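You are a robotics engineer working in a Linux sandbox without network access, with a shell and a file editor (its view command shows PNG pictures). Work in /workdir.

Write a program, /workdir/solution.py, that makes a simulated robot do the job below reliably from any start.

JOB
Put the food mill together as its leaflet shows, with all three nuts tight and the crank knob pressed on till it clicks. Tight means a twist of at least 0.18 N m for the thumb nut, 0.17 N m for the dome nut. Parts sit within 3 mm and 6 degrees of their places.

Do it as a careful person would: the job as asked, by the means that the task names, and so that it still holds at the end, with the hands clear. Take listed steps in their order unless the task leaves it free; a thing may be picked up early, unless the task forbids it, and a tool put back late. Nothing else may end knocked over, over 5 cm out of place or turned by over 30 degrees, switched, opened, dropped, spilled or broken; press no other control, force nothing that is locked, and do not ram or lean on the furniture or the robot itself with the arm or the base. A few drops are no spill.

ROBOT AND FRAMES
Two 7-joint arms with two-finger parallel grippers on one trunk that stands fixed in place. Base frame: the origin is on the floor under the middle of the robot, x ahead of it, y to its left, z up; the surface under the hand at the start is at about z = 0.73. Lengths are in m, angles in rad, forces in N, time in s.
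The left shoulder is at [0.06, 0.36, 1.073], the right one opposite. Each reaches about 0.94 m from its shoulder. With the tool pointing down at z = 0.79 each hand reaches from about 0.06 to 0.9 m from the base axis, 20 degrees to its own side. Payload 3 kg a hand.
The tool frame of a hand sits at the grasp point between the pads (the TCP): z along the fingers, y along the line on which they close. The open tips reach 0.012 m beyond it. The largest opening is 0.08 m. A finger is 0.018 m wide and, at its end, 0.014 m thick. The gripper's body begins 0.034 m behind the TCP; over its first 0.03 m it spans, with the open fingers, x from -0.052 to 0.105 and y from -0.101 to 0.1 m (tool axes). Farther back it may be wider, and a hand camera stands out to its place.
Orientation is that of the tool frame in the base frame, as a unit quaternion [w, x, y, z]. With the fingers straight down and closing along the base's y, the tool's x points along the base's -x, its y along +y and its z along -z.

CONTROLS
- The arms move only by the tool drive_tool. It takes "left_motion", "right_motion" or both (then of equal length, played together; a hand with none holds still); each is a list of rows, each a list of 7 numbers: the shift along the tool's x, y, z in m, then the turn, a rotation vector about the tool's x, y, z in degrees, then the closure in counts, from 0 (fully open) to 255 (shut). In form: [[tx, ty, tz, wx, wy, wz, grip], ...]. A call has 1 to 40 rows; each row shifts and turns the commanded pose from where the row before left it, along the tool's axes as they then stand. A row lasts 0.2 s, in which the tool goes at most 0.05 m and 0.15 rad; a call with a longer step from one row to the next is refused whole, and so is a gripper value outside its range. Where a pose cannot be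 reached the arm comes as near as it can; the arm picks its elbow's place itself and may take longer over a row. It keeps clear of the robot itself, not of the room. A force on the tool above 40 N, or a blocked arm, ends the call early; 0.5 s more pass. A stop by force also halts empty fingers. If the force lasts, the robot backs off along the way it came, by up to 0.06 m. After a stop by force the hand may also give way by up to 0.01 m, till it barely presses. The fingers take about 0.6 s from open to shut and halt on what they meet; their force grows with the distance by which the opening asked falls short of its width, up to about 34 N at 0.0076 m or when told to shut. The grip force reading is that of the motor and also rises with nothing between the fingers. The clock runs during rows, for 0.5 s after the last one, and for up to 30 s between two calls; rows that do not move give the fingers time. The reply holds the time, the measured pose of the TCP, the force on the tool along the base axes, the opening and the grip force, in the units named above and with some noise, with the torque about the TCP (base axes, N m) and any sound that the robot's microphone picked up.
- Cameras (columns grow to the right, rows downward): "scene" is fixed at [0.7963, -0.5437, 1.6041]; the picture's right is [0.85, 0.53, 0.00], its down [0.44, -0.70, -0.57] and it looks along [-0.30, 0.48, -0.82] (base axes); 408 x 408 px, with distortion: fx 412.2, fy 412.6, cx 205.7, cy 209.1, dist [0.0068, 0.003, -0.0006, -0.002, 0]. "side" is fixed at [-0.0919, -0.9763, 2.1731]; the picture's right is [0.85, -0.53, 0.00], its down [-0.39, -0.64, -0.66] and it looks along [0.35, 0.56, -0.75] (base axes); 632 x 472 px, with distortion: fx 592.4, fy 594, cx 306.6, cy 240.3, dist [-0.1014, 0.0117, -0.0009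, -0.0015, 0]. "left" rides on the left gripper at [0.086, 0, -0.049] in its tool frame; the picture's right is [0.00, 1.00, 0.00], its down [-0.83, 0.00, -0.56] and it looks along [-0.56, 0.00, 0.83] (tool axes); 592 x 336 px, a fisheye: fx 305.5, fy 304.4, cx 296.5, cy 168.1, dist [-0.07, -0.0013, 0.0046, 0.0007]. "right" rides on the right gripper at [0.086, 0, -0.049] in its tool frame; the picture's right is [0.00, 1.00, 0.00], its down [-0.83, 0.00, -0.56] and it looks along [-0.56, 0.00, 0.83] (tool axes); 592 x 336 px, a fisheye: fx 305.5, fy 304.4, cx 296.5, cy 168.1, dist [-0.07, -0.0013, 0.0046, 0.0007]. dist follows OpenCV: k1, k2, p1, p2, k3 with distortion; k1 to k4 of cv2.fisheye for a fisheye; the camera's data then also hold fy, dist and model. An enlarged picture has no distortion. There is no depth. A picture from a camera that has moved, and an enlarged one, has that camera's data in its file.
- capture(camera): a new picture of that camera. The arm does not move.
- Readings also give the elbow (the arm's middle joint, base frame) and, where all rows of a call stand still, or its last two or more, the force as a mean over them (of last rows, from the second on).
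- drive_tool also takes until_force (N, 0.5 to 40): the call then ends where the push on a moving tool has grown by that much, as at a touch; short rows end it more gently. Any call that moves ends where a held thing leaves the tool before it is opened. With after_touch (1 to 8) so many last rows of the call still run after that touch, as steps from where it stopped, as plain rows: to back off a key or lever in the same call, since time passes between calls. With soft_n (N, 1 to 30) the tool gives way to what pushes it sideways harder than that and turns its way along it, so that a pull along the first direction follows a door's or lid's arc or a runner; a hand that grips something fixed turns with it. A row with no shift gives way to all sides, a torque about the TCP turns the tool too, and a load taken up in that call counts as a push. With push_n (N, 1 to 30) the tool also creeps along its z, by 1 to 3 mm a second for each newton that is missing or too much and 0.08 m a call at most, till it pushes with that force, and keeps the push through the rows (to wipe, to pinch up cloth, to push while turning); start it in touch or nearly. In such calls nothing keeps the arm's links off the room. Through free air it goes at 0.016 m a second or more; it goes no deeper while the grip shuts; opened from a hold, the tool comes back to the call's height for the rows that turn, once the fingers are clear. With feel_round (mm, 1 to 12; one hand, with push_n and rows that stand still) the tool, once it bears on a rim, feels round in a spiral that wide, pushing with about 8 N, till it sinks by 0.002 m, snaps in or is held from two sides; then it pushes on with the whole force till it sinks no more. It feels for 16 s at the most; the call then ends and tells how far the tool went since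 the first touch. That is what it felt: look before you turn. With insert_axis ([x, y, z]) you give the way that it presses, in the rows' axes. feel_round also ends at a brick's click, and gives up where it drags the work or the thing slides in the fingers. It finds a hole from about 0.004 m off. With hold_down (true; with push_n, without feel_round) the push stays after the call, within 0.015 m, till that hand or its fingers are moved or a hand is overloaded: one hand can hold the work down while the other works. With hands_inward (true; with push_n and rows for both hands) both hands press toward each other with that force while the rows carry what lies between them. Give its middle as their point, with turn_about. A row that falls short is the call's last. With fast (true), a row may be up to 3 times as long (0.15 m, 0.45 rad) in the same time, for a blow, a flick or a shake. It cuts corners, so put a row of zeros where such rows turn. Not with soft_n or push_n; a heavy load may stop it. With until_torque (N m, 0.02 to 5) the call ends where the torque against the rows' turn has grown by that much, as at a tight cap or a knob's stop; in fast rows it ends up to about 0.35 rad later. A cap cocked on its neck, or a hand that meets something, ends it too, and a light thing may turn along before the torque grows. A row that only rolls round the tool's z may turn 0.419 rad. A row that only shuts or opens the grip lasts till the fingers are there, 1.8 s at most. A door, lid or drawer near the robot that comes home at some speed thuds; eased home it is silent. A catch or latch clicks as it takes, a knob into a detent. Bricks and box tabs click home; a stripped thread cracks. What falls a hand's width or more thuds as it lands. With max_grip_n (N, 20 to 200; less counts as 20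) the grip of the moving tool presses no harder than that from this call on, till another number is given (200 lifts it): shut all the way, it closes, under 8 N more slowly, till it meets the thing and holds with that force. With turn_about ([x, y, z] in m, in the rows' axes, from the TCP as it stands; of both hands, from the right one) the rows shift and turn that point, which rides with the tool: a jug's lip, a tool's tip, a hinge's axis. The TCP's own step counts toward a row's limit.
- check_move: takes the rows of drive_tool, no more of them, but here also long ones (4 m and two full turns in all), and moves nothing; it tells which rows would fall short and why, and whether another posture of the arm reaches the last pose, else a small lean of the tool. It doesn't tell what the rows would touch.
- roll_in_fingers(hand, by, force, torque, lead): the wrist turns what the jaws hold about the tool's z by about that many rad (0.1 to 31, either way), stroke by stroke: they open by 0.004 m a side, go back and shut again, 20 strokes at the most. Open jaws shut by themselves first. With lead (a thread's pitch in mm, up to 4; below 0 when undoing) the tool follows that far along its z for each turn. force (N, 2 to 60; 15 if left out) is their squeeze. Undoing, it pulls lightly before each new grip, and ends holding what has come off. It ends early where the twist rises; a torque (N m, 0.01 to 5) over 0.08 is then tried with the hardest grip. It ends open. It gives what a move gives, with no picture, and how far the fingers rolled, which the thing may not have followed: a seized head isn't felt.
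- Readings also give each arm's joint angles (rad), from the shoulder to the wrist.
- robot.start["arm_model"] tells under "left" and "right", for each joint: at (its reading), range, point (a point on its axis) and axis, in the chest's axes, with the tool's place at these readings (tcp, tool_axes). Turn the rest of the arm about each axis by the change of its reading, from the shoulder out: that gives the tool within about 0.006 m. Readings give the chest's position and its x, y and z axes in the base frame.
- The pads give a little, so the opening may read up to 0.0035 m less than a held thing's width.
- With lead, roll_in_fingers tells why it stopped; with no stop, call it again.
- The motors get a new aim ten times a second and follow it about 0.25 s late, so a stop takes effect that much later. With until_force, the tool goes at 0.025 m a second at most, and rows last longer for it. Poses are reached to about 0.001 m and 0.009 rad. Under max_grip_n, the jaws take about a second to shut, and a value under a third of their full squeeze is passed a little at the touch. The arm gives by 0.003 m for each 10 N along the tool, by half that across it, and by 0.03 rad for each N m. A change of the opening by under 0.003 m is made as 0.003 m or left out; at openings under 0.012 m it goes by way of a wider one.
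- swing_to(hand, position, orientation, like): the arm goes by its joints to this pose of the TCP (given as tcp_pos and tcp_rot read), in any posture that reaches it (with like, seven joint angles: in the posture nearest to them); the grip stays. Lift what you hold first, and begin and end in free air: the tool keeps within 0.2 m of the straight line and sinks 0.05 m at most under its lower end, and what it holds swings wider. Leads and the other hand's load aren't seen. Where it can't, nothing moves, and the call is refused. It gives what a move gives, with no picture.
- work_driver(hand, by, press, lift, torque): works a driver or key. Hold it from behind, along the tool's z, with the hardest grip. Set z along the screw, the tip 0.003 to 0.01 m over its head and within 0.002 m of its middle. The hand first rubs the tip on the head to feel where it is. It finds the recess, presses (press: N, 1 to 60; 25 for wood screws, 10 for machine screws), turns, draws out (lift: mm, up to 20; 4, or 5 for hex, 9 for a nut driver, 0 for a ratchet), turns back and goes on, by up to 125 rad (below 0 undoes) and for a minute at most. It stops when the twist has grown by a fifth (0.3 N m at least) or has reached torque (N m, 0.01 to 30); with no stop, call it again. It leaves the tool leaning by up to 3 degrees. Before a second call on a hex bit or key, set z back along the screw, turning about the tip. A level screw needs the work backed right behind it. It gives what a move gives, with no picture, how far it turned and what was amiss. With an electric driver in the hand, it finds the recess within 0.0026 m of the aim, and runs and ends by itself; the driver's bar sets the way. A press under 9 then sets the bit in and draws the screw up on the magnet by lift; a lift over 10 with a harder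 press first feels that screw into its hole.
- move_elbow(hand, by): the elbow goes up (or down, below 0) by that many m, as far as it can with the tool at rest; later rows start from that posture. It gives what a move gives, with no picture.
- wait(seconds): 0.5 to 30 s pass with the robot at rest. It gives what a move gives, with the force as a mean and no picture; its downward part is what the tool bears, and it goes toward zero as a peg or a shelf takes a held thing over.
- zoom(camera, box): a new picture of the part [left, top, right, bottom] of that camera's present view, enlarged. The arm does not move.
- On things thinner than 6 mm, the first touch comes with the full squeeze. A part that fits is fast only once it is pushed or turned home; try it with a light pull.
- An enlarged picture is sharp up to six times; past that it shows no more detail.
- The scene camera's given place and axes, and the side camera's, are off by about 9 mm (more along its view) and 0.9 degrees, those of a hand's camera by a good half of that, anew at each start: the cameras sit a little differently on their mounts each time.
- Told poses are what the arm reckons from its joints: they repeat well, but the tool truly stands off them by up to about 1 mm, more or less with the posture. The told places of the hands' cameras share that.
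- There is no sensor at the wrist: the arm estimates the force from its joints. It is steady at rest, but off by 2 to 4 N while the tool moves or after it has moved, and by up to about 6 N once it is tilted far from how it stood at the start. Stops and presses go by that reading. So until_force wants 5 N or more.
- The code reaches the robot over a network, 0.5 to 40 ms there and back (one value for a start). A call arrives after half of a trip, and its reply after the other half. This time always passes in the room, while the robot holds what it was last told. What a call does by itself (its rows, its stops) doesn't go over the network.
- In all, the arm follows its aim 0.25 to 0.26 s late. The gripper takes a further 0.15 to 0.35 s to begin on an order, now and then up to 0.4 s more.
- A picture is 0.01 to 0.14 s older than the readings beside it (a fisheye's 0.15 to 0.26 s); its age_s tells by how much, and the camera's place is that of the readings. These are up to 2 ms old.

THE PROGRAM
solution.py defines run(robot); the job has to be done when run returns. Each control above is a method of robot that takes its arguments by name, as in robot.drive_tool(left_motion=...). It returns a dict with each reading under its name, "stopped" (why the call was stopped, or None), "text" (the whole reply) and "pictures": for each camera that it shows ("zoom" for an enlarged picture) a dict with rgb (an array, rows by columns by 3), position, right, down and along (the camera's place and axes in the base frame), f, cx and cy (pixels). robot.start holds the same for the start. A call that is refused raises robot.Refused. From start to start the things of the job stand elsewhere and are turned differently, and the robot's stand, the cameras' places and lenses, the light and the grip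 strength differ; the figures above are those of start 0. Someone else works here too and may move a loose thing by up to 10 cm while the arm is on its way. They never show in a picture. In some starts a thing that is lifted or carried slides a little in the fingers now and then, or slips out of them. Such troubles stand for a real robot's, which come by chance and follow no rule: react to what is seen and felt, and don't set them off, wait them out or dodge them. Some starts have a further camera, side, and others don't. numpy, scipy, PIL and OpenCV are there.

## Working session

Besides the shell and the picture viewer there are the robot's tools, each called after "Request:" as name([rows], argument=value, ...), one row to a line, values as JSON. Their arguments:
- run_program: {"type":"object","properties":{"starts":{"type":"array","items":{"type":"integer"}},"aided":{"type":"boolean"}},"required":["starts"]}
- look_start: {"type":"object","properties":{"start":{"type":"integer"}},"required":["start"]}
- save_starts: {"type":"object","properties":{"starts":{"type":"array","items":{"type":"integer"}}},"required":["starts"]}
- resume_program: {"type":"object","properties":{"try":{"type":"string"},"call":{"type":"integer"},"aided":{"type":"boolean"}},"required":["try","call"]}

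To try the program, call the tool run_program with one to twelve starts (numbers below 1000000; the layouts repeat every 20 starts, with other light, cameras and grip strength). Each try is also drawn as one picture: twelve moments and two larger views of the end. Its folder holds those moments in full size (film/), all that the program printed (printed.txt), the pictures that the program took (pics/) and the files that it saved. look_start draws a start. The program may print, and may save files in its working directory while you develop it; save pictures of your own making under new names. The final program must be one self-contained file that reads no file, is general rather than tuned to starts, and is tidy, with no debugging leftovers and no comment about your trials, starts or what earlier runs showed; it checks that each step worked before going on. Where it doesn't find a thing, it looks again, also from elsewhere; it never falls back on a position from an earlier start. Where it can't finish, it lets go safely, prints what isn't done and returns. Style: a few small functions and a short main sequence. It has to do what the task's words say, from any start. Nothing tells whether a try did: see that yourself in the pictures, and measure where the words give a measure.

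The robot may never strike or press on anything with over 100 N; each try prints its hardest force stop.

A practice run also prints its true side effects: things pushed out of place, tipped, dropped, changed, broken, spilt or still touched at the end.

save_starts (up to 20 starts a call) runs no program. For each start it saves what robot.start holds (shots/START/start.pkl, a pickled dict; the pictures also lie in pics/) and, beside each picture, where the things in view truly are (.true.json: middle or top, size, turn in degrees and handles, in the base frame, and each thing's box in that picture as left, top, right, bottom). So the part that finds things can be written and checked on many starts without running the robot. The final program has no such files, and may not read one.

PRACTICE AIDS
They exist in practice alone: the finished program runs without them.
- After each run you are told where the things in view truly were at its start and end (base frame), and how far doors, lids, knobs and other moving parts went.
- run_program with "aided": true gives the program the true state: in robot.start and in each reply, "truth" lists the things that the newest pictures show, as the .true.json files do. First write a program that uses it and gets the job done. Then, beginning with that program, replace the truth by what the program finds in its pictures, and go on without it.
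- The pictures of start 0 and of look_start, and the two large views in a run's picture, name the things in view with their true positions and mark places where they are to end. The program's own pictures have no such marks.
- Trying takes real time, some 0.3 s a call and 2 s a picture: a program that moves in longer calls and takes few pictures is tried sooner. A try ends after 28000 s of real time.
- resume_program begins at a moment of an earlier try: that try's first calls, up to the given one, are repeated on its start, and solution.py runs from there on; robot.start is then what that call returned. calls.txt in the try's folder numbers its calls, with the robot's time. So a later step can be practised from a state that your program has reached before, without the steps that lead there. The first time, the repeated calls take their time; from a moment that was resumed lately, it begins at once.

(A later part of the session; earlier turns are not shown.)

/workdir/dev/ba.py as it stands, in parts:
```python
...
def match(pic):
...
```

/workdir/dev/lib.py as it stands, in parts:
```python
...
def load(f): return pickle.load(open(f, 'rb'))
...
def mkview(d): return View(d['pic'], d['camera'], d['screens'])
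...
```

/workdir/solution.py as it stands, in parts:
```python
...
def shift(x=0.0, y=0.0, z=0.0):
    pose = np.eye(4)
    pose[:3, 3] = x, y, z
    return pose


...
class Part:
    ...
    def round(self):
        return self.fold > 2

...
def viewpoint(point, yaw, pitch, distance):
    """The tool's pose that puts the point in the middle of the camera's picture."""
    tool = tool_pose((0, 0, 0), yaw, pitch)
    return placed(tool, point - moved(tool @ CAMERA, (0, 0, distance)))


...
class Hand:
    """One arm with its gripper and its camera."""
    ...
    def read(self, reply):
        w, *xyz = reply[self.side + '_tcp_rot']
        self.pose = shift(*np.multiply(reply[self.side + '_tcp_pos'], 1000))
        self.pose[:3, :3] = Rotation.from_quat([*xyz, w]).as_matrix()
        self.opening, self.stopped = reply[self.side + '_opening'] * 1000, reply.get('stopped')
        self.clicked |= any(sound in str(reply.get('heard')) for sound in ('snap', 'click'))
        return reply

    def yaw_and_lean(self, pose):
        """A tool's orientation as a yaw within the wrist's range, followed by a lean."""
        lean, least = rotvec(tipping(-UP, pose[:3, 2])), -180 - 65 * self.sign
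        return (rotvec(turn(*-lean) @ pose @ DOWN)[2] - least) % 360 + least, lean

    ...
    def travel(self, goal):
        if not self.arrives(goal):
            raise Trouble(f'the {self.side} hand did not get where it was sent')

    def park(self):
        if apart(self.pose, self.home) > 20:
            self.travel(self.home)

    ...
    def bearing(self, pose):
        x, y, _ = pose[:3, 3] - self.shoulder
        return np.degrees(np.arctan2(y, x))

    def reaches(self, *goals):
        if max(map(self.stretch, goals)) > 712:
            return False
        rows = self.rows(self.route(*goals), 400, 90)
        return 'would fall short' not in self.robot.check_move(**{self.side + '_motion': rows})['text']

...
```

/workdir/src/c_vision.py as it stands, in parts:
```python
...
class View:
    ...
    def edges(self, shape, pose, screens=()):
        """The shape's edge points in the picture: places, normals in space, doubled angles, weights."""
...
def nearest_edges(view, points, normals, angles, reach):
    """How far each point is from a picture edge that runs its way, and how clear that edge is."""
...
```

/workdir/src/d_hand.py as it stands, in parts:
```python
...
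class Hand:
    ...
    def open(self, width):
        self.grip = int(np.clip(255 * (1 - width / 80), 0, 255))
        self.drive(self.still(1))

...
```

Request:
resume_program(try="023_start12", call=451)

```text
start 12: the program ran to its end; ended at 1184 s after 24 calls; force stops 0; side effects: mill rotor was dropped, not set down; mill disc was dropped, not set down; mill bar was dropped, not set down; picture: runs/024_start12/film.png
truly, at the start (base frame, m): mill hopper middle [0.543, -0.302, 0.799], turned -89.0 degrees; sieve disc middle [0.625, 0.075, 0.757], turned 90.0 degrees; paddle rotor middle [0.625, -0.075, 0.797], turned -90.0 degrees; cross bar middle [0.525, 0.0, 0.751], turned -90.0 degrees; bearing bush middle [0.464, -0.139, 0.747], turned -49.0 degrees; crank arm middle [0.465, 0.149, 0.759], turned 115.0 degrees; thumb nut middle [0.354, 0.037, 0.74], turned -44.0 degrees; thumb nut middle [0.467, 0.066, 0.747], turned 154.0 degrees; dome nut middle [0.409, 0.047, 0.748], turned 38.0 degrees; crank knob middle [0.472, -0.079, 0.753], turned 108.0 degrees; shaker beaker middle [0.58, 0.22, 0.796], turned -90.0 degrees; gravy shaker leaflet middle [0.894, 0.22, 0.863], turned -90.0 degrees; sealing ring middle [0.477, 0.225, 0.75], turned 90.0 degrees; shaker lid middle [0.477, 0.318, 0.766], turned 90.0 degrees; mill parts board middle [0.53, 0.0, 0.744], turned -90.0 degrees; drying board middle [0.437, 0.27, 0.739], turned -90.0 degrees
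truly, at the end (base frame, m): mill hopper middle [0.543, -0.302, 0.799], turned -89.0 degrees; sieve disc middle [0.579, -0.301, 0.787], turned 69.0 degrees; paddle rotor middle [0.579, -0.301, 0.835], turned -88.0 degrees; cross bar middle [0.579, -0.301, 0.856], turned -89.0 degrees; bearing bush middle [0.579, -0.302, 0.86], turned -150.0 degrees; crank arm middle [0.465, 0.149, 0.759], turned 115.0 degrees; thumb nut middle [0.578, -0.202, 0.872], turned -40.0 degrees; thumb nut middle [0.58, -0.402, 0.872], turned 57.0 degrees; dome nut middle [0.409, 0.047, 0.748], turned 38.0 degrees; crank knob middle [0.477, -0.077, 0.753], turned 32.0 degrees; mill parts board middle [0.53, 0.0, 0.744], turned -90.0 degrees; shaker beaker middle [0.58, 0.22, 0.796], turned -90.0 degrees; sealing ring middle [0.477, 0.225, 0.75], turned 90.0 degrees; mixing wheel middle [0.392, 0.225, 0.754], turned 90.0 degrees; drying board middle [0.437, 0.27, 0.739], turned -90.0 degrees; shaker lid middle [0.477, 0.318, 0.766], turned 90.0 degrees
 joint 1 at its end (1 is at the shoulder); short by 0.023 m and 0.279 rad; another posture of the arm reaches the last pose)
21 [392. 120. 987.] awk 1.1 str 527 6 | right hand would fall short: row 4, 5, 6 (row 4: joint 1 at its end (1 is at the shoulder); short by 0.004 m and 0.035 rad; another posture of the arm reaches the last pose)
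51 [416.  87. 987.] awk 0.2 str 519 3 | every row is in reach
51 [416.  87. 987.] awk 0.2 str 519 4 | every row is in reach
81 [454.  70. 987.] awk 0.6 str 527 3 | every row is in reach
81 [454.  70. 987.] awk 0.6 str 527 3 | every row is in reach
111 [495.  75. 987.] awk 1.4 str 549 3 | every row is in reach
111 [495.  75. 987.] awk 1.4 str 549 5 | every row is in reach
141 [528.  99. 987.] awk 2.2 str 579 3 | right hand would fall short: row 2, 3 (row 2: joint 1 at its end (1 is at the shoulder); short by 0.045 m and 0.611 rad; another posture of the arm reaches the last pose)
141 [528.  99. 987.] awk 2.2 str 579 8 | right hand would fall short: row 5, 6, 7, 8 (row 5: joint 1 at its end (1 is at the shoulder); short by 0.005 m and 0.052 rad; another posture of the arm reaches the last pose)
171 [545. 137. 987.] awk 2.9 str 608 4 | right hand would fall short: row 2, 3, 4 (row 2: joint 1 at its end (1 is at the shoulder); short by 0.025 m and 0.367 rad; another posture of the arm reaches the last pose)
171 [545. 137. 987.] awk 2.9 str 608 10 | right hand would fall short: row 4, 5, 6, 7, 8, 9, 10 (row 4: joint 1 at its end (1 is at the shoulder); short by 0.007 m and 0.122 rad; another posture of the arm reaches the last pose)
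201 [540. 178. 987.] awk 3.6 str 628 4 | right hand would fall short: row 2, 3, 4 (row 2: joint 1 at its end (1 is at the shoulder); short by 0.043 m and 0.698 rad; another posture of the arm reaches the last pose)
201 [540. 178. 987.] awk 3.6 str 628 12 | right hand would fall short: row 4, 5, 6, 7, 8, 9, 10, 11, 12 (row 4: joint 1 at its end (1 is at the shoulder); short by 0.013 m and 0.209 rad; another posture of the arm reaches the last pose)
231 [516. 211. 987.] awk 6.7 str 635 4 | right hand would fall short: row 2, 3, 4 (row 2: joint 1 at its end (1 is at the shoulder); short by 0.053 m and 0.942 rad; another posture of the arm reaches the last pose)
231 [516. 211. 987.] awk 6.7 str 635 14 | right hand would fall short: row 4, 5, 6, 7, 8, 9, 10, 11, 12, 13, 14 (row 4: joint 1 at its end (1 is at the shoulder); short by 0.012 m and 0.227 rad; another posture of the arm reaches the last pose)
```

```bash
cd /workdir && cut -c1-230 runs/024_start12/printed.txt | head -20; python - <<'EOF'
import pickle
d=pickle.load(open('/workdir/shots/0/start.pkl','rb'))
m=d['arm_model']
for s in ('right','left'):
    print(s, m[s] if not isinstance(m[s],dict) else {k:v for k,v in m[s].items()})
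EOF
```

```text
pose [440.5  72.7 985.5] (np.float64(71.42211669202186), array([-4.92,  1.54,  0.  ])) [2.836, -0.689, -1.796, 1.951, -0.744, 1.227, 0.101] [0.2891, -0.348, 1.3052] [0.3304, 0.4998, 1.099]

-99 [478. 228. 987.] awk 22.4 str 628 5 | right hand would fall short: row 2, 3, 4, 5 (row 2: joint 1 at its end (1 is at the shoulder); short by 0.027 m and 0.454 rad; another posture of the arm reaches the last pose)
-99 [478. 228. 987.] awk 22.4 str 628 15 | right hand would fall short: row 4, 5, 6, 7, 8, 9, 10, 11, 12, 13, 14, 15 (row 4: joint 1 at its end (1 is at the shoulder); short by 0.011 m and 0.192 rad; another posture of the arm rea
-69 [437. 223. 987.] awk 14.8 str 608 4 | right hand would fall short: row 2, 3, 4 (row 2: joint 1 at its end (1 is at the shoulder); short by 0.05 m and 0.803 rad; another posture of the arm reaches the last pose)
-69 [437. 223. 987.] awk 14.8 str 608 12 | right hand would fall short: row 3, 4, 5, 6, 7, 8, 9, 10, 11, 12 (row 3: joint 1 at its end (1 is at the shoulder); short by 0.004 m and 0.035 rad; another posture of the arm reaches the 
-39 [404. 199. 987.] awk 6.9 str 579 4 | right hand would fall short: row 2, 3, 4 (row 2: joint 1 at its end (1 is at the shoulder); short by 0.038 m and 0.541 rad; another posture of the arm reaches the last pose)
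-39 [404. 199. 987.] awk 6.9 str 579 10 | right hand would fall short: row 3, 4, 5, 6, 7, 8, 9, 10 (row 3: joint 1 at its end (1 is at the shoulder); short by 0.004 m and 0.035 rad; another posture of the arm reaches the last pose
-9 [387. 161. 987.] awk 1.9 str 549 3 | right hand would fall short: row 2, 3 (row 2: joint 1 at its end (1 is at the shoulder); short by 0.073 m and 0.977 rad; another posture of the arm reaches the last pose)
-9 [387. 161. 987.] awk 1.9 str 549 8 | right hand would fall short: row 4, 5, 6, 7, 8 (row 4: joint 1 at its end (1 is at the shoulder); short by 0.017 m and 0.209 rad; another posture of the arm reaches the last pose)
21 [392. 120. 987.] awk 1.1 str 527 3 | right hand would fall short: row 2, 3 (row 2: joint 1 at its end (1 is at the shoulder); short by 0.023 m and 0.279 rad; another posture of the arm reaches the last pose)
21 [392. 120. 987.] awk 1.1 str 527 6 | right hand would fall short: row 4, 5, 6 (row 4: joint 1 at its end (1 is at the shoulder); short by 0.004 m and 0.035 rad; another posture of the arm reaches the last pose)
51 [416.  87. 987.] awk 0.2 str 519 3 | every row is in reach
51 [416.  87. 987.] awk 0.2 str 519 4 | every row is in reach
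81 [454.  70. 987.] awk 0.6 str 527 3 | every row is in reach
81 [454.  70. 987.] awk 0.6 str 527 3 | every row is in reach
111 [495.  75. 987.] awk 1.4 str 549 3 | every row is in reach
111 [495.  75. 987.] awk 1.4 str 549 5 | every row is in reach
141 [528.  99. 987.] awk 2.2 str 579 3 | right hand would fall short: row 2, 3 (row 2: joint 1 at its end (1 is at the shoulder); short by 0.045 m and 0.611 rad; another posture of the arm reaches the last pose)
141 [528.  99. 987.] awk 2.2 str 579 8 | right hand would fall short: row 5, 6, 7, 8 (row 5: joint 1 at its end (1 is at the shoulder); short by 0.005 m and 0.052 rad; another posture of the arm reaches the last pose)
right {'at': [0.1775, -0.22934, 0.12531, 2.18899, 0.03054, 1.18002, 0.28798], 'range': [[-2.86234, 2.86234], [-1.72788, 1.72788], [-2.86234, 2.86234], [0.10472, 3.03687], [-2.86234, 2.86234], [-0.57596, 3.12414], [-3.64774, 2.07694]], 'point': [[0.06, -0.36, 0.0], [0.06, -0.36, 0.0], [-0.0107, -0.3727, 0.3077], [0.0659, -0.3485, 0.3263], [0.4358, -0.2363, 0.2564], [0.4358, -0.2363, 0.2564], [0.5202, -0.2113, 0.1495]], 'axis': [[0.0, 0.0, 1.0], [-0.1766, 0.9843, 0.0], [-0.2238, -0.0402, 0.9738], [-0.2951, 0.9551, -0.0284], [0.8867, 0.2626, -0.3806], [-0.2841, 0.9588, -0.0002], [0.0004, -0.0001, -1.0]], 'slides': [False, False, False, False, False, False, False], 'tcp': [0.5202, -0.2113, 0.0495], 'tool_axes': [[-1.0, -0.0001, -0.0004], [-0.0001, 1.0, -0.0001], [0.0004, -0.0001, -1.0]]}
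left {'at': [0.36093, -0.16511, 0.08796, 2.13087, 0.01553, 1.17548, 0.44209], 'range': [[-2.86234, 2.86234], [-1.72788, 1.72788], [-2.86234, 2.86234], [0.10472, 3.03687], [-2.86234, 2.86234], [-0.57596, 3.12414], [-3.64774, 2.07694]], 'point': [[0.06, 0.36, 0.0], [0.06, 0.36, 0.0], [0.0114, 0.3783, 0.3117], [0.0847, 0.3429, 0.3252], [0.4332, 0.1767, 0.2534], [0.4332, 0.1767, 0.2534], [0.5127, 0.1391, 0.1463]], 'axis': [[0.0, 0.0, -1.0], [0.3532, 0.9355, 0.0], [0.1538, -0.0581, -0.9864], [0.433, 0.9013, 0.0144], [-0.8342, 0.3945, 0.3853], [0.4276, 0.904, 0.0001], [0.0001, -0.0002, 1.0]], 'slides': [False, False, False, False, False, False, False], 'tcp': [0.5127, 0.1391, 0.0463], 'tool_axes': [[-1.0, -0.0002, 0.0001], [-0.0002, 1.0, 0.0002], [-0.0001, 0.0002, -1.0]]}
```

```bash
cd /workdir && cat > dev/mode_probe.py <<'EOF'
def run(robot):
    hand = Hand(robot, 'right')
    def show(w): print(w, hand.pose[:3, 3].round(), round(hand.yaw_and_lean(hand.pose)[0]), hand.reply['right_joint angles'], hand.reply['right_elbow'], hand.reply['time_s'])
    show('now')
    place = np.array([466, 149, 755.0]); pose = shift(*place)
    def opts():
        print([(round(yaw), hand.reaches(viewpoint(place, yaw, 5, 330))) for yaw in hand.bearing(pose) + np.arange(-90, 181, 30)])
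    hand.park(); show('parked'); opts()
    x, y, z, w = Rotation.from_matrix(hand.home[:3, :3]).as_quat()
    try:
        r = hand.read(robot.swing_to(hand='right', position=(hand.home[:3, 3] / 1000).tolist(), orientation=[w, x, y, z], like=[0.178, -0.229, 0.126, 2.189, 0.03, 1.18, 0.288]))
        print(r['text'][:300]); show('swung')
    except robot.Refused as e: print('refused', e)
    opts()
    mill = np.array([579, -301, 850.])
    for k in range(3):
        for p, yaws in ((place, (60, 140, -10)), (mill, (0, 80, -70))):
            for yaw in yaws:
                t = viewpoint(p, yaw, 5, 330)
                if hand.reaches(t): hand.travel(t); show('view')
                else: print('no', p, yaw)
    hand.park(); show('parked')
EOF
cat src/*.py dev/hooks.py dev/mode_probe.py > solution.py
```

```text
(no output)
```

Request:
resume_program(try="023_start12", call=451)

```text
start 12: the program ran to its end; ended at 1280 s after 59 calls; force stops 0; side effects: mill rotor was dropped, not set down; mill disc was dropped, not set down; mill bar was dropped, not set down; picture: runs/025_start12/film.png
truly, at the start (base frame, m): mill hopper middle [0.543, -0.302, 0.799], turned -89.0 degrees; sieve disc middle [0.625, 0.075, 0.757], turned 90.0 degrees; paddle rotor middle [0.625, -0.075, 0.797], turned -90.0 degrees; cross bar middle [0.525, 0.0, 0.751], turned -90.0 degrees; bearing bush middle [0.464, -0.139, 0.747], turned -49.0 degrees; crank arm middle [0.465, 0.149, 0.759], turned 115.0 degrees; thumb nut middle [0.354, 0.037, 0.74], turned -44.0 degrees; thumb nut middle [0.467, 0.066, 0.747], turned 154.0 degrees; dome nut middle [0.409, 0.047, 0.748], turned 38.0 degrees; crank knob middle [0.472, -0.079, 0.753], turned 108.0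 degrees; shaker beaker middle [0.58, 0.22, 0.796], turned -90.0 degrees; gravy shaker leaflet middle [0.894, 0.22, 0.863], turned -90.0 degrees; sealing ring middle [0.477, 0.225, 0.75], turned 90.0 degrees; shaker lid middle [0.477, 0.318, 0.766], turned 90.0 degrees; mill parts board middle [0.53, 0.0, 0.744], turned -90.0 degrees; drying board middle [0.437, 0.27, 0.739], turned -90.0 degrees
truly, at the end (base frame, m): mill hopper middle [0.543, -0.302, 0.799], turned -89.0 degrees; sieve disc middle [0.579, -0.301, 0.787], turned 69.0 degrees; paddle rotor middle [0.579, -0.301, 0.835], turned -88.0 degrees; cross bar middle [0.579, -0.301, 0.856], turned -89.0 degrees; bearing bush middle [0.579, -0.302, 0.86], turned -150.0 degrees; crank arm middle [0.465, 0.149, 0.759], turned 115.0 degrees; thumb nut middle [0.578, -0.202, 0.872], turned -40.0 degrees; thumb nut middle [0.58, -0.402, 0.872], turned 57.0 degrees; dome nut middle [0.409, 0.047, 0.748], turned 38.0 degrees; crank knob middle [0.477, -0.077, 0.753], turned 32.0 degrees; goat cheese round middle [0.367, 0.523, 0.748], turned 90.0 degrees; goat cheese round middle [0.367, 0.589, 0.748], turned 90.0 degrees; lamb patty middle [0.467, 0.557, 0.747], turned 90.0 degrees; tea towel middle [0.488, -0.579, 0.759], its own corners [[0.638, -0.533, 0.737], [0.5, -0.557, 0.737], [0.368, -0.653, 0.748], [0.459, -0.592, 0.788]], 19% lying open; goat cheese round middle [0.367, 0.655, 0.748], turned 90.0 degrees; spout cap middle [0.392, 0.31, 0.748], turned 90.0 degrees
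rque: [-0.08, 0.09, -0.1]
left_opening: 0.08
left_grip_force: 0.1
left_joint angles: [0.688, -1.328, -0.813, 2.635, -0.791, 1.679, 0.328]
left_elbow: [-0.1279, 0.5919,
swung [ 330. -500. 1100.] 0 [-0.223, -0.84, -0.215, 2.707, -0.168, 1.267, -0.318] [-0.121, -0.337, 1.3439] 1191.8
[(-39, True), (-9, True), (21, True), (51, True), (81, True), (111, True), (141, True), (171, True), (201, True), (231, True)]
view [426.  80. 986.] 60 [0.433, 0.232, 0.469, 2.007, -0.136, 1.016, -0.073] [0.175, -0.266, 1.3639] 1197.0
view [528.  98. 987.] 140 [0.304, 0.457, 0.564, 1.738, -0.382, 1.038, -1.424] [0.2399, -0.257, 1.3261] 1200.7
view [387. 163. 987.] -10 [0.695, 0.321, 0.325, 1.878, -0.023, 0.991, 1.194] [0.177, -0.228, 1.3478] 1206.2
view [ 500. -300. 1080.] 0 [0.232, -0.269, -0.096, 2.321, -0.012, 1.176, 0.148] [0.0569, -0.3691, 1.399] 1210.5
view [ 566. -380. 1083.] 80 [0.271, -0.131, -0.274, 2.183, -0.134, 1.1, -1.34] [0.102, -0.3711, 1.3969] 1214.2
view [ 551. -226. 1081.] -70 [0.23, -0.115, 0.009, 2.176, 0.096, 1.094, 1.415] [0.1041, -0.349, 1.396] 1219.7
view [426.  80. 987.] 60 [0.559, 0.22, 0.337, 2.004, -0.096, 1.019, -0.101] [0.169, -0.2598, 1.364] 1224.8
view [528.  97. 986.] 140 [0.452, 0.426, 0.391, 1.744, -0.29, 1.016, -1.478] [0.226, -0.2438, 1.329] 1228.5
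view [387. 163. 987.] -10 [0.82, 0.311, 0.185, 1.878, 0.03, 0.99, 1.154] [0.1669, -0.2221, 1.349] 1234.0
view [ 497. -301. 1082.] 0 [0.419, -0.288, -0.269, 2.323, -0.066, 1.187, 0.197] [0.0569, -0.3849, 1.3993] 1238.4
view [ 566. -380. 1082.] 80 [0.466, -0.141, -0.459, 2.185, -0.168, 1.1, -1.312] [0.1018, -0.38, 1.3962] 1242.1
view [ 552. -226. 1083.] -70 [0.393, -0.115, -0.15, 2.171, 0.084, 1.094, 1.431] [0.1062, -0.3542, 1.396] 1247.8
view [426.  79. 985.] 60 [0.803, 0.211, 0.082, 2.009, -0.038, 1.012, -0.141] [0.1569, -0.2501, 1.3651] 1252.9
view [526.  98. 987.] 140 [0.618, 0.398, 0.202, 1.758, -0.206, 0.993, -1.527] [0.2112, -0.232, 1.3328] 1256.6
view [388. 164. 988.] -10 [1.018, 0.309, -0.03, 1.869, 0.108, 1.002, 1.107] [0.154, -0.2129, 1.3491] 1262.3
view [ 500. -301. 1081.] 0 [0.602, -0.3, -0.442, 2.32, -0.117, 1.183, 0.232] [0.0619, -0.4019, 1.397] 1266.6
view [ 566. -379. 1082.] 80 [0.663, -0.154, -0.648, 2.176, -0.199, 1.115, -1.285] [0.104, -0.389, 1.3948] 1270.3
view [ 551. -226. 1082.] -70 [0.607, -0.126, -0.356, 2.178, 0.049, 1.087, 1.449] [0.1071, -0.363, 1.3958] 1275.8
parked [ 330. -500. 1100.] 0 [0.389, -1.073, -0.67, 2.665, -0.581, 1.466, 0.096] [-0.149, -0.501, 1.2809] 1279.5
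```

```bash
cd /workdir && cut -c1-330 $(ls -d runs/* | tail -1)/printed.txt | head -40
```

```text
now [441.  73. 985.] 71 [2.836, -0.689, -1.796, 1.951, -0.744, 1.227, 0.101] [0.2891, -0.3478, 1.305] 1183.6
parked [ 330. -500. 1100.] 0 [0.77, -1.398, -0.831, 2.616, -0.833, 1.758, 0.382] [-0.1149, -0.6141, 1.1819] 1189.5
[(-39, True), (-9, True), (21, True), (51, True), (81, True), (111, True), (141, True), (171, True), (201, True), (231, True)]
time_s: 1191.8
left_tcp_pos: [0.3304, 0.4998, 1.0991]
left_tcp_rot: [0.003, -0.002, 1.0, 0.0]
left_force: [0.8, 1.0, -1.0]
left_ft_torque: [-0.08, 0.09, -0.1]
left_opening: 0.08
left_grip_force: 0.1
left_joint angles: [0.688, -1.328, -0.813, 2.635, -0.791, 1.679, 0.328]
left_elbow: [-0.1279, 0.5919,
swung [ 330. -500. 1100.] 0 [-0.223, -0.84, -0.215, 2.707, -0.168, 1.267, -0.318] [-0.121, -0.337, 1.3439] 1191.8
[(-39, True), (-9, True), (21, True), (51, True), (81, True), (111, True), (141, True), (171, True), (201, True), (231, True)]
view [426.  80. 986.] 60 [0.433, 0.232, 0.469, 2.007, -0.136, 1.016, -0.073] [0.175, -0.266, 1.3639] 1197.0
view [528.  98. 987.] 140 [0.304, 0.457, 0.564, 1.738, -0.382, 1.038, -1.424] [0.2399, -0.257, 1.3261] 1200.7
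view [387. 163. 987.] -10 [0.695, 0.321, 0.325, 1.878, -0.023, 0.991, 1.194] [0.177, -0.228, 1.3478] 1206.2
view [ 500. -300. 1080.] 0 [0.232, -0.269, -0.096, 2.321, -0.012, 1.176, 0.148] [0.0569, -0.3691, 1.399] 1210.5
view [ 566. -380. 1083.] 80 [0.271, -0.131, -0.274, 2.183, -0.134, 1.1, -1.34] [0.102, -0.3711, 1.3969] 1214.2
view [ 551. -226. 1081.] -70 [0.23, -0.115, 0.009, 2.176, 0.096, 1.094, 1.415] [0.1041, -0.349, 1.396] 1219.7
view [426.  80. 987.] 60 [0.559, 0.22, 0.337, 2.004, -0.096, 1.019, -0.101] [0.169, -0.2598, 1.364] 1224.8
view [528.  97. 986.] 140 [0.452, 0.426, 0.391, 1.744, -0.29, 1.016, -1.478] [0.226, -0.2438, 1.329] 1228.5
view [387. 163. 987.] -10 [0.82, 0.311, 0.185, 1.878, 0.03, 0.99, 1.154] [0.1669, -0.2221, 1.349] 1234.0
view [ 497. -301. 1082.] 0 [0.419, -0.288, -0.269, 2.323, -0.066, 1.187, 0.197] [0.0569, -0.3849, 1.3993] 1238.4
view [ 566. -380. 1082.] 80 [0.466, -0.141, -0.459, 2.185, -0.168, 1.1, -1.312] [0.1018, -0.38, 1.3962] 1242.1
view [ 552. -226. 1083.] -70 [0.393, -0.115, -0.15, 2.171, 0.084, 1.094, 1.431] [0.1062, -0.3542, 1.396] 1247.8
view [426.  79. 985.] 60 [0.803, 0.211, 0.082, 2.009, -0.038, 1.012, -0.141] [0.1569, -0.2501, 1.3651] 1252.9
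view [526.  98. 987.] 140 [0.618, 0.398, 0.202, 1.758, -0.206, 0.993, -1.527] [0.2112, -0.232, 1.3328] 1256.6
view [388. 164. 988.] -10 [1.018, 0.309, -0.03, 1.869, 0.108, 1.002, 1.107] [0.154, -0.2129, 1.3491] 1262.3
view [ 500. -301. 1081.] 0 [0.602, -0.3, -0.442, 2.32, -0.117, 1.183, 0.232] [0.0619, -0.4019, 1.397] 1266.6
view [ 566. -379. 1082.] 80 [0.663, -0.154, -0.648, 2.176, -0.199, 1.115, -1.285] [0.104, -0.389, 1.3948] 1270.3
view [ 551. -226. 1082.] -70 [0.607, -0.126, -0.356, 2.178, 0.049, 1.087, 1.449] [0.1071, -0.363, 1.3958] 1275.8
parked [ 330. -500. 1100.] 0 [0.389, -1.073, -0.67, 2.665, -0.581, 1.466, 0.096] [-0.149, -0.501, 1.2809] 1279.5
```

```bash
cd /workdir && python - <<'EOF'
import re,glob,collections
D=collections.defaultdict(list)
for f in sorted(glob.glob('runs/02[0-3]_start*/log.txt')):
    L=open(f).read().split('\n')
    for i,l in enumerate(L):
        m=re.match(r'\[\d+\] inspect (\w+ \w+) \[(.*?)\]/\[.*?\] ([\d.]+) tilt',l)
        if m:
            nxt=' '.join(L[i+1:i+8]); ok='in hand' in nxt and 'TROUBLE the' not in nxt and 'plan' in L[i+1]
            D[m[1],ok].append(float(m[3]))
for k in sorted(D): 
    v=sorted(D[k]); print(k,len(v), v if len(v)<28 else v[:14]+['...',v[len(v)//2],v[-1]])
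EOF
grep -h -E "slipped|HEARD thud" runs/02[0-2]_start*/log.txt | head -30
```

```text
('bearing bush', False) 55 [0.24, 0.27, 0.27, 0.3, 0.3, 0.3, 0.31, 0.32, 0.32, 0.32, 0.33, 0.33, 0.33, 0.34, '...', 0.39, 0.99]
('bearing bush', True) 30 [0.9, 0.91, 0.96, 0.96, 0.96, 0.97, 0.97, 0.97, 0.97, 0.97, 0.98, 0.98, 0.98, 0.98, '...', 0.98, 1.0]
('crank arm', False) 151 [0.15, 0.2, 0.21, 0.22, 0.22, 0.24, 0.25, 0.25, 0.27, 0.27, 0.27, 0.28, 0.29, 0.29, '...', 0.45, 0.95]
('crank arm', True) 33 [0.85, 0.85, 0.86, 0.87, 0.87, 0.88, 0.9, 0.91, 0.91, 0.91, 0.91, 0.92, 0.92, 0.92, '...', 0.92, 0.96]
('crank knob', False) 20 [0.24, 0.3, 0.34, 0.35, 0.37, 0.37, 0.37, 0.37, 0.38, 0.39, 0.41, 0.94, 0.94, 0.95, 0.95, 0.97, 0.98, 0.98, 0.98, 0.99]
('crank knob', True) 19 [0.91, 0.95, 0.97, 0.97, 0.97, 0.97, 0.97, 0.98, 0.98, 0.98, 0.98, 0.98, 0.99, 0.99, 0.99, 0.99, 0.99, 0.99, 1.0]
('cross bar', False) 1 [0.6]
('cross bar', True) 32 [0.62, 0.65, 0.69, 0.8, 0.83, 0.86, 0.86, 0.86, 0.86, 0.87, 0.87, 0.88, 0.88, 0.89, '...', 0.89, 0.98]
('dome nut', False) 28 [0.29, 0.38, 0.41, 0.46, 0.47, 0.48, 0.48, 0.48, 0.51, 0.51, 0.52, 0.52, 0.53, 0.55, '...', 0.56, 0.84]
('dome nut', True) 24 [0.74, 0.81, 0.82, 0.82, 0.83, 0.83, 0.83, 0.83, 0.83, 0.84, 0.84, 0.85, 0.86, 0.86, 0.88, 0.88, 0.89, 0.9, 0.9, 0.9, 0.9, 0.92, 0.93, 0.94]
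('paddle rotor', False) 22 [0.18, 0.21, 0.22, 0.24, 0.24, 0.26, 0.26, 0.27, 0.28, 0.29, 0.33, 0.33, 0.35, 0.36, 0.38, 0.41, 0.45, 0.46, 0.6, 0.78, 0.92, 1.0]
('paddle rotor', True) 30 [0.85, 0.86, 0.88, 0.88, 0.91, 0.91, 0.93, 0.93, 0.93, 0.93, 0.93, 0.93, 0.93, 0.93, '...', 0.93, 0.95]
('sieve disc', False) 23 [0.21, 0.22, 0.22, 0.22, 0.22, 0.22, 0.25, 0.25, 0.26, 0.26, 0.27, 0.27, 0.29, 0.3, 0.32, 0.33, 0.35, 0.35, 0.36, 0.38, 0.38, 0.44, 0.86]
('sieve disc', True) 30 [0.8, 0.8, 0.81, 0.81, 0.82, 0.82, 0.83, 0.83, 0.83, 0.83, 0.84, 0.84, 0.84, 0.84, '...', 0.85, 0.88]
('thumb nut', False) 164 [0.0, 0.0, 0.0, 0.0, 0.0, 0.2, 0.23, 0.23, 0.24, 0.27, 0.29, 0.33, 0.34, 0.34, '...', 0.49, 0.91]
('thumb nut', True) 76 [0.62, 0.74, 0.75, 0.75, 0.76, 0.76, 0.76, 0.77, 0.77, 0.77, 0.77, 0.77, 0.78, 0.78, '...', 0.8, 0.92]
[1228] TROUBLE the crank arm has slipped out of the fingers
[427] HEARD thud
[427] TROUBLE the crank knob has slipped out of the fingers
[716] HEARD thud
[716] TROUBLE the thumb nut has slipped out of the fingers
[1267] HEARD thud
[1267] TROUBLE the crank arm has slipped out of the fingers
[979] HEARD thud
[276] HEARD thud
[276] TROUBLE the cross bar has slipped out of the fingers
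[554] HEARD thud
[554] TROUBLE the thumb nut has slipped out of the fingers
[917] HEARD thud, thud
[917] TROUBLE the thumb nut has slipped out of the fingers
[1045] HEARD thud
[1045] TROUBLE the thumb nut has slipped out of the fingers
[1518] HEARD thud
[1518] TROUBLE the thumb nut has slipped out of the fingers
[474] TROUBLE the thumb nut has slipped out of the fingers
[478] HEARD thud, thud
[144] HEARD thud
[144] TROUBLE the sieve disc has slipped out of the fingers
[188] TROUBLE the sieve disc has slipped out of the fingers
[152] HEARD thud
[152] TROUBLE the sieve disc has slipped out of the fingers
```

```bash
cd /workdir && for r in 023_start2 023_start3 023_start18; do echo == $r; grep -E "DROPPED|TRUTH|sightings|inspect|TROUBLE|dump" runs/$r/log.txt | sed -E 's/ +/ /g; s/\[ /[/g; s/ \]/]/g; s/([0-9]\.[0-9])[0-9]/\1/g' | cut -c1-210 | tail -32 | head -24; done
```

```text
== 023_start2
[56] dump ring 1
[56] sightings paddle rotor [(0.8, 674, 25, 793), (0.4, 788, 422, 762), (0.4, 427, -336, 759)]
[56] TRUTH {'sieve disc': [(675, 175, 757, 0)], 'paddle rotor': [(675, 25, 797, 0)], 'cross bar': [(575, 100, 751, 0)], 'bearing bush': [(517, -25, 747, 0)], 'crank arm': [(507, 194, 763, 0)], 'thumb nut': [(40
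[56] sightings hopper [(0.7, 595, -187, 729), (0.3, 673, 173, 716), (0.2, 462, -375, 722)]
[94] sightings sieve disc [(0.9, 674, 175, 751), (0.5, 677, 23, 758), (0.2, 655, -390, 755)]
[115] inspect sieve disc [674.6 175.1 750.4]/[0.2 0.2 -91.5] 0.8 tilt 0.2 [673.8 174.6 750.5]/[-1.5 -0.2 -178.2] #3
[192] inspect paddle rotor [674.5 25.1 792.4]/[-0. 0.1 89.1] 0.9 tilt 0.1 [673.9 24.9 792.6]/[0.2 -0.3 89.3] #11
[242] DROPPED paddle rotor [645.8 -55.7 994.6]/[-45.1 173.9 0.]
[242] TROUBLE let fall
[248] inspect paddle rotor [658.1 35.7 807.8]/[28.2 8.6 104.8] 0.2 tilt 25.4 [674.5 25.1 792.4]/[-0. 0.1 89.1] #15
[313] dump ring 16
[313] sightings paddle rotor [(0.4, 570, -293, 781), (0.4, 435, 326, 770), (0.4, 429, -333, 761)]
[313] TRUTH {'sieve disc': [(597, -187, 787, 0)], 'paddle rotor': [(659, -75, 785, 16)], 'cross bar': [(575, 100, 751, 0)], 'bearing bush': [(517, -25, 747, 0)], 'crank arm': [(507, 194, 763, 0)], 'thumb nut': 
[351] inspect paddle rotor [579.6 -280.5 768.3]/[-81.2 83.6 63.9] 0.4 tilt 107.0 [569.8 -292.7 780.5]/[-82.1 95.9 42.5] #17
[381] inspect paddle rotor [440.6 328.7 756.1]/[-153. 20.6 90.1] 0.2 tilt 119.4 [434.8 325.5 770.0]/[17.4 112.7 12.6] #18
[397] inspect paddle rotor [444.8 -335.1 746.7]/[5.7 108.5 -9.3] 0.2 tilt 108.4 [428.7 -333.0 761.0]/[-12.2 114.8 3.] #19
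[397] TROUBLE the paddle rotor is nowhere to be seen
[411] inspect paddle rotor [684.0 11.9 777.8]/[-84.3 78.1 69.7] 0.2 tilt 104.0 [674.5 25.1 792.4]/[-0. 0.1 89.1] #20
[474] dump ring 21
[474] sightings paddle rotor [(0.5, 786, 415, 762), (0.4, 566, -288, 784), (0.4, 427, 243, 757)]
[474] TRUTH {'sieve disc': [(597, -187, 787, 0)], 'paddle rotor': [(659, -75, 785, 16)], 'cross bar': [(575, 100, 751, 0)], 'bearing bush': [(517, -25, 747, 0)], 'crank arm': [(507, 194, 763, 0)], 'thumb nut': 
[517] inspect paddle rotor [795.4 424.6 760.8]/[147.8 4.9 -93.] 0.3 tilt 115.5 [786.3 415.4 761.9]/[145.1 -12.1 -95.5] #22
[535] inspect paddle rotor [558.2 -273.8 796.8]/[116.5 74. -70.] 0.2 tilt 120.9 [565.6 -287.9 784.0]/[-72.9 103.5 46.6] #23
[564] inspect paddle rotor [434.7 233.5 768.0]/[106.6 58.3 -72.9] 0.2 tilt 108.1 [426.6 242.8 756.9]/[-27.5 113.5 -2.2] #24
== 023_start3
[302] sightings paddle rotor [(0.5, 554, -311, 761), (0.4, 346, 342, 768), (0.4, 339, 250, 760)]
[302] TRUTH {'sieve disc': [(518, -291, 787, 0)], 'paddle rotor': [(531, -195, 786, 13)], 'cross bar': [(475, 0, 751, 0)], 'bearing bush': [(429, -143, 747, 0)], 'crank arm': [(400, 132, 759, 15)], 'thumb nut':
[341] inspect paddle rotor [548.1 -332.9 731.9]/[-141.7 26.9 73.5] 0.6 tilt 123.2 [554.2 -310.6 760.6]/[-120.8 52.6 65.4] #17
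[341] TROUBLE there is no way to take the paddle rotor
[372] inspect paddle rotor [550.8 -288.7 719.9]/[-67.4 7.7 117.] 1.0 tilt 55.2 [548.1 -332.9 731.9]/[-141.7 26.9 73.5] #19
[372] TROUBLE there is no way to take the paddle rotor
[411] inspect paddle rotor [550.5 -264.1 723.8]/[-64.7 6.1 117.4] 0.4 tilt 53.0 [550.8 -288.7 719.9]/[-67.4 7.7 117.] #21
[480] dump ring 22
[480] sightings paddle rotor [(0.4, 343, 361, 764), (0.3, 339, 250, 760), (0.3, 456, 192, 765)]
[480] TRUTH {'sieve disc': [(518, -291, 787, 0)], 'paddle rotor': [(531, -195, 786, 13)], 'cross bar': [(475, 0, 751, 0)], 'bearing bush': [(429, -143, 747, 0)], 'crank arm': [(400, 132, 759, 15)], 'thumb nut':
[525] inspect paddle rotor [323.0 231.9 770.1]/[-9.1 117.4 5.7] 0.3 tilt 117.6 [338.5 250.2 760.1]/[7.9 121. 8.4] #23
[539] inspect paddle rotor [447.7 197.7 757.6]/[-57.8 107.9 33.5] 0.2 tilt 119.3 [455.5 192.4 764.6]/[-71. 91.8 46.8] #24
[539] TROUBLE the paddle rotor is nowhere to be seen
[554] inspect paddle rotor [533.6 -313.3 705.0]/[13.9 31.1 109.3] 0.7 tilt 28.9 [550.8 -288.7 719.9]/[-67.4 7.7 117.] #25
[554] TROUBLE there is no way to take the paddle rotor
[594] inspect paddle rotor [522.8 -307.6 689.2]/[30.5 104.4 -22.7] 0.4 tilt 107.6 [533.6 -313.3 705.0]/[13.9 31.1 109.3] #27
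[665] dump ring 28
[665] sightings paddle rotor [(0.6, 531, -195, 781), (0.5, 554, -312, 760), (0.4, 336, 360, 756)]
[665] TRUTH {'sieve disc': [(518, -291, 787, 0)], 'paddle rotor': [(531, -195, 786, 13)], 'cross bar': [(475, 0, 751, 0)], 'bearing bush': [(429, -143, 747, 0)], 'crank arm': [(400, 132, 759, 15)], 'thumb nut':
[704] inspect paddle rotor [531.9 -195.0 781.9]/[-5.5 -13.9 85.4] 0.9 tilt 13.5 [531.3 -194.5 781.3]/[-5.9 -13.7 85.1] #29
[802] inspect paddle rotor [581.7 31.2 786.3]/[138.4 19.7 -102.5] 0.3 tilt 107.2 [584.7 17.6 804.1]/[-17.3 15.4 -172.2] #33
[865] dump ring 34
[865] sightings paddle rotor [(0.8, 579, 20, 786), (0.4, 344, 355, 766), (0.3, 581, 148, 749)]
[865] TRUTH {'sieve disc': [(468, -284, 811, 40)], 'paddle rotor': [(579, 18, 791, 14)], 'cross bar': [(475, 0, 751, 0)], 'bearing bush': [(429, -143, 747, 0)], 'crank arm': [(400, 132, 759, 15)], 'thumb nut': 
== 023_start18
[732] inspect thumb nut [350.1 253.2 740.1]/[-40.5 37.8 87.4] 0.9 tilt 49.7 [350.8 253.2 740.5]/[-42.3 30.8 71.9] #59
[786] inspect thumb nut [419.6 -1.0 746.4]/[-1.9 1.8 92.3] 0.8 tilt 2.3 [420.1 -0.0 746.5]/[-1.2 3.7 30.1] #63
[860] sightings crank arm [(0.8, 439, 263, 740), (0.6, 620, -396, 751), (0.6, 753, 222, 744), (0.6, 714, -118, 746)]
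[899] inspect crank arm [437.9 262.7 738.6]/[-0.2 0.1 179.2] 0.9 tilt 0.1 [438.6 263.4 739.8]/[0.5 0.8 179.4] #73
[947] TROUBLE the crank arm has slipped out of the fingers
[975] inspect crank arm [429.8 252.5 747.1]/[-78.5 1.4 1.5] 0.4 tilt 78.4 [437.9 262.7 738.6]/[-0.2 0.1 179.2] #79
[1040] dump ring 80
[1040] TRUTH {'sieve disc': [(506, -195, 787, 0)], 'paddle rotor': [(506, -195, 835, 0)], 'cross bar': [(507, -195, 856, 0)], 'bearing bush': [(506, -195, 860, 0)], 'crank arm': [(492, 221, 755, 0)], 'thumb nut
[1040] sightings crank arm [(0.8, 494, 221, 750), (0.6, 738, -223, 740), (0.6, 620, -401, 752), (0.6, 748, 473, 738)]
[1080] inspect crank arm [492.9 220.0 748.6]/[-0.2 0. 169.5] 0.8 tilt 0.1 [493.7 220.9 750.0]/[0.4 -2.2 169.7] #81
[1151] inspect crank arm [505.1 10.4 754.2]/[4.8 -6.6 119.6] 0.9 tilt 6.7 [504.6 11.5 756.9]/[-0.2 0.3 119.7] #85
[1201] DROPPED crank arm [518.7 -39.9 955.2]/[154.1 -88.8 -12.5]
[1201] TROUBLE let fall
[1223] inspect crank arm [518.6 -5.1 758.0]/[17.1 -13. -72.6] 0.2 tilt 20.0 [505.1 10.4 754.2]/[4.8 -6.6 119.6] #91
[1310] dump ring 92
[1310] TRUTH {'sieve disc': [(506, -195, 787, 0)], 'paddle rotor': [(506, -195, 835, 0)], 'cross bar': [(507, -195, 856, 0)], 'bearing bush': [(506, -195, 860, 0)], 'crank arm': [(531, -83, 750, 7)], 'thumb nut
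[1310] sightings crank arm [(0.6, 747, 464, 740), (0.5, 713, -117, 747), (0.5, 754, 200, 739), (0.5, 752, 226, 744)]
[1352] inspect crank arm [753.9 458.6 738.2]/[-110.5 -128.8 -8.1] 0.4 tilt 168.5 [746.5 464.1 739.8]/[68.5 65.7 72.9] #93
[1374] inspect crank arm [706.5 -133.5 735.3]/[-65.5 -81.6 75.8] 0.4 tilt 94.0 [713.3 -117.0 746.8]/[55.9 70.7 81.] #94
[1395] inspect crank arm [760.3 187.5 733.7]/[72.6 67. 76.8] 0.4 tilt 89.0 [754.2 200.1 739.2]/[55.3 66.1 71.1] #95
[1412] inspect crank arm [760.3 225.6 737.8]/[14.3 13.9 91.4] 0.4 tilt 17.8 [752.3 226.0 743.9]/[-56.9 71.2 -59.6] #96
[1435] inspect crank arm [748.9 -233.1 735.6]/[-19.4 15.1 -78.9] 0.5 tilt 22.6 [735.2 -234.5 738.5]/[-85.3 66.2 -57.4] #97
[1435] TROUBLE the crank arm is nowhere to be seen
[1464] inspect crank arm [524.8 -2.4 741.9]/[-88. -143.8 -14.8] 0.2 tilt 165.3 [505.1 10.4 754.2]/[4.8 -6.6 119.6] #100
```

```bash
cd /workdir && cat > dev/t40.py <<'EOF'
from pl import *
import collections
def axis_share(shape,pose,views,screens=()):
    m=t=0
    for view in views:
        points,normals,angles,weights=view.edges(shape,pose,screens)
        if not len(points): continue
        offsets,span,clear=nearest_edges(view,points,normals,angles,0.5)
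        n2=(normals@pose[:3,:3])**2
        m=m+((clear*(abs(offsets)<.6))*weights)@n2; t=t+weights@n2
    return np.r_[np.sum(m)/(np.sum(t)+1e-9), m/(t+1e-9)*np.ones(3)]
for name,part in (('cross bar',cross_bar),('crank arm',crank_arm),('paddle rotor',paddle_rotor)):
    out=[]
    for f in sorted(glob.glob('/workdir/runs/02[1-3]_start*/log.txt')):
        L=open(f).read().split('\n')
        for i,l in enumerate(L):
            m=re.match(r'\[\d+\] inspect '+name+r' \[(.*?)\]/\[.*?\] ([\d.]+) tilt.*#(\d+)',l)
            if m and float(m[2])>0.5:
                D=load(f.replace('log.txt',f'n{int(m[3]):03d}.pkl')); pose=[a for a in D['args'] if isinstance(a,np.ndarray)][0]
                out.append((float(m[2]),f.split('/')[3],m[3],pose[:3,3].round(),axis_share(part.shape,pose,[mkview(v) for v in D['views']])))
    print(name)
    out.sort(key=lambda o:o[0])
    for o in (out if len(out)<14 else out[:6]+out[6::max(1,len(out)//9)]): print(*o)
EOF
cd dev && OMP_NUM_THREADS=1 python t40.py
```

```text
cross bar
0.6 023_start12 33 [534.  -9. 753.] [0.6  0.04 0.69 0.61]
0.62 023_start8 23 [570.  39. 758.] [0.62 0.1  0.7  0.62]
0.65 023_start8 44 [573.  19. 756.] [0.65 0.1  0.74 0.62]
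0.69 023_start8 57 [575.   4. 754.] [0.69 0.15 0.77 0.71]
0.8 023_start8 70 [575. -13. 753.] [0.79 0.32 0.86 0.84]
0.83 021_start20 20 [576.  50. 753.] [0.82 0.92 0.79 0.86]
0.86 021_start26 20 [475. 151. 753.] [0.86 0.99 0.83 0.9 ]
0.86 023_start6 27 [475. 149. 753.] [0.86 1.   0.83 0.9 ]
0.88 021_start30 20 [475.  50. 753.] [0.87 0.9  0.86 0.9 ]
0.89 022_start40 19 [575.  50. 753.] [0.88 0.94 0.87 0.94]
0.9 021_start30 24 [481.  34. 753.] [0.89 0.93 0.88 0.92]
0.91 022_start57 19 [426.  50. 753.] [0.88 0.94 0.86 0.96]
0.92 023_start8 83 [577. -33. 751.] [0.91 0.92 0.9  0.94]
0.93 023_start7 19 [476. 100. 753.] [0.91 0.92 0.9  0.98]
0.97 022_start46 19 [475. 150. 753.] [0.96 0.98 0.95 0.98]
crank arm
0.51 022_start50 68 [752. 265. 744.] [0.51 0.08 0.4  0.64]
0.51 022_start50 74 [763. 111. 708.] [0.48 0.14 0.45 0.56]
0.51 022_start50 76 [752. 315. 732.] [0.51 0.04 0.34 0.63]
0.51 023_start12 86 [811. 279. 717.] [0.5  0.21 0.45 0.57]
0.52 023_start12 99 [ 825. -266.  735.] [0.52 0.1  0.4  0.64]
0.53 023_start18 97 [ 749. -233.  736.] [0.53 0.19 0.66 0.59]
0.54 022_start46 94 [751. 261. 746.] [0.53 0.04 0.45 0.66]
0.85 023_start12 100 [429.  34. 750.] [0.82 0.44 0.79 0.92]
0.87 023_start5 94 [626.  89. 747.] [0.79 0.38 0.9  0.79]
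0.89 021_start20 119 [592.  64. 750.] [0.88 0.81 0.9  0.92]
0.9 023_start12 105 [429.  34. 749.] [0.88 0.62 0.87 0.94]
0.92 022_start55 74 [629.  85. 749.] [0.92 0.83 0.95 0.95]
0.93 022_start57 60 [314. 192. 750.] [0.92 0.82 0.95 0.94]
0.94 023_start7 84 [408. 239. 752.] [0.94 0.88 0.95 0.97]
0.96 023_start18 85 [505.  10. 754.] [0.95 0.9  0.96 0.96]
paddle rotor
0.6 023_start3 17 [ 548. -333.  732.] [0.27 0.2  0.11 0.32]
0.78 023_start3 25 [ 534. -313.  705.] [0.11 0.11 0.11 0.11]
0.85 022_start50 11 [562.   1. 789.] [0.85 0.87 0.84 0.81]
0.86 023_start5 17 [719.  40. 785.] [0.61 0.69 0.56 0.56]
0.88 021_start30 11 [562.   1. 788.] [0.64 0.72 0.61 0.57]
0.88 023_start5 11 [725.  76. 792.] [0.55 0.52 0.58 0.55]
0.91 021_start20 11 [676. -25. 793.] [0.8  0.84 0.77 0.82]
0.93 021_start21 11 [575.  75. 793.] [0.92 0.91 0.93 0.89]
0.93 021_start33 11 [676.  25. 794.] [0.88 0.84 0.92 0.84]
0.93 023_start12 15 [625. -75. 793.] [0.92 0.9  0.93 0.9 ]
0.93 023_start2 11 [674.  25. 792.] [0.79 0.76 0.82 0.75]
0.93 023_start8 11 [670.  -9. 793.] [0.93 0.9  0.95 0.91]
0.94 022_start40 11 [675. -24. 793.] [0.93 0.9  0.96 0.91]
0.94 022_start57 11 [526. -25. 793.] [0.93 0.91 0.95 0.9 ]
0.94 023_start3 29 [ 532. -195.  782.] [0.26 0.24 0.29 0.24]
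1.0 023_start3 19 [ 551. -289.  720.] [0.13 0.13 0.15 0.11]
```

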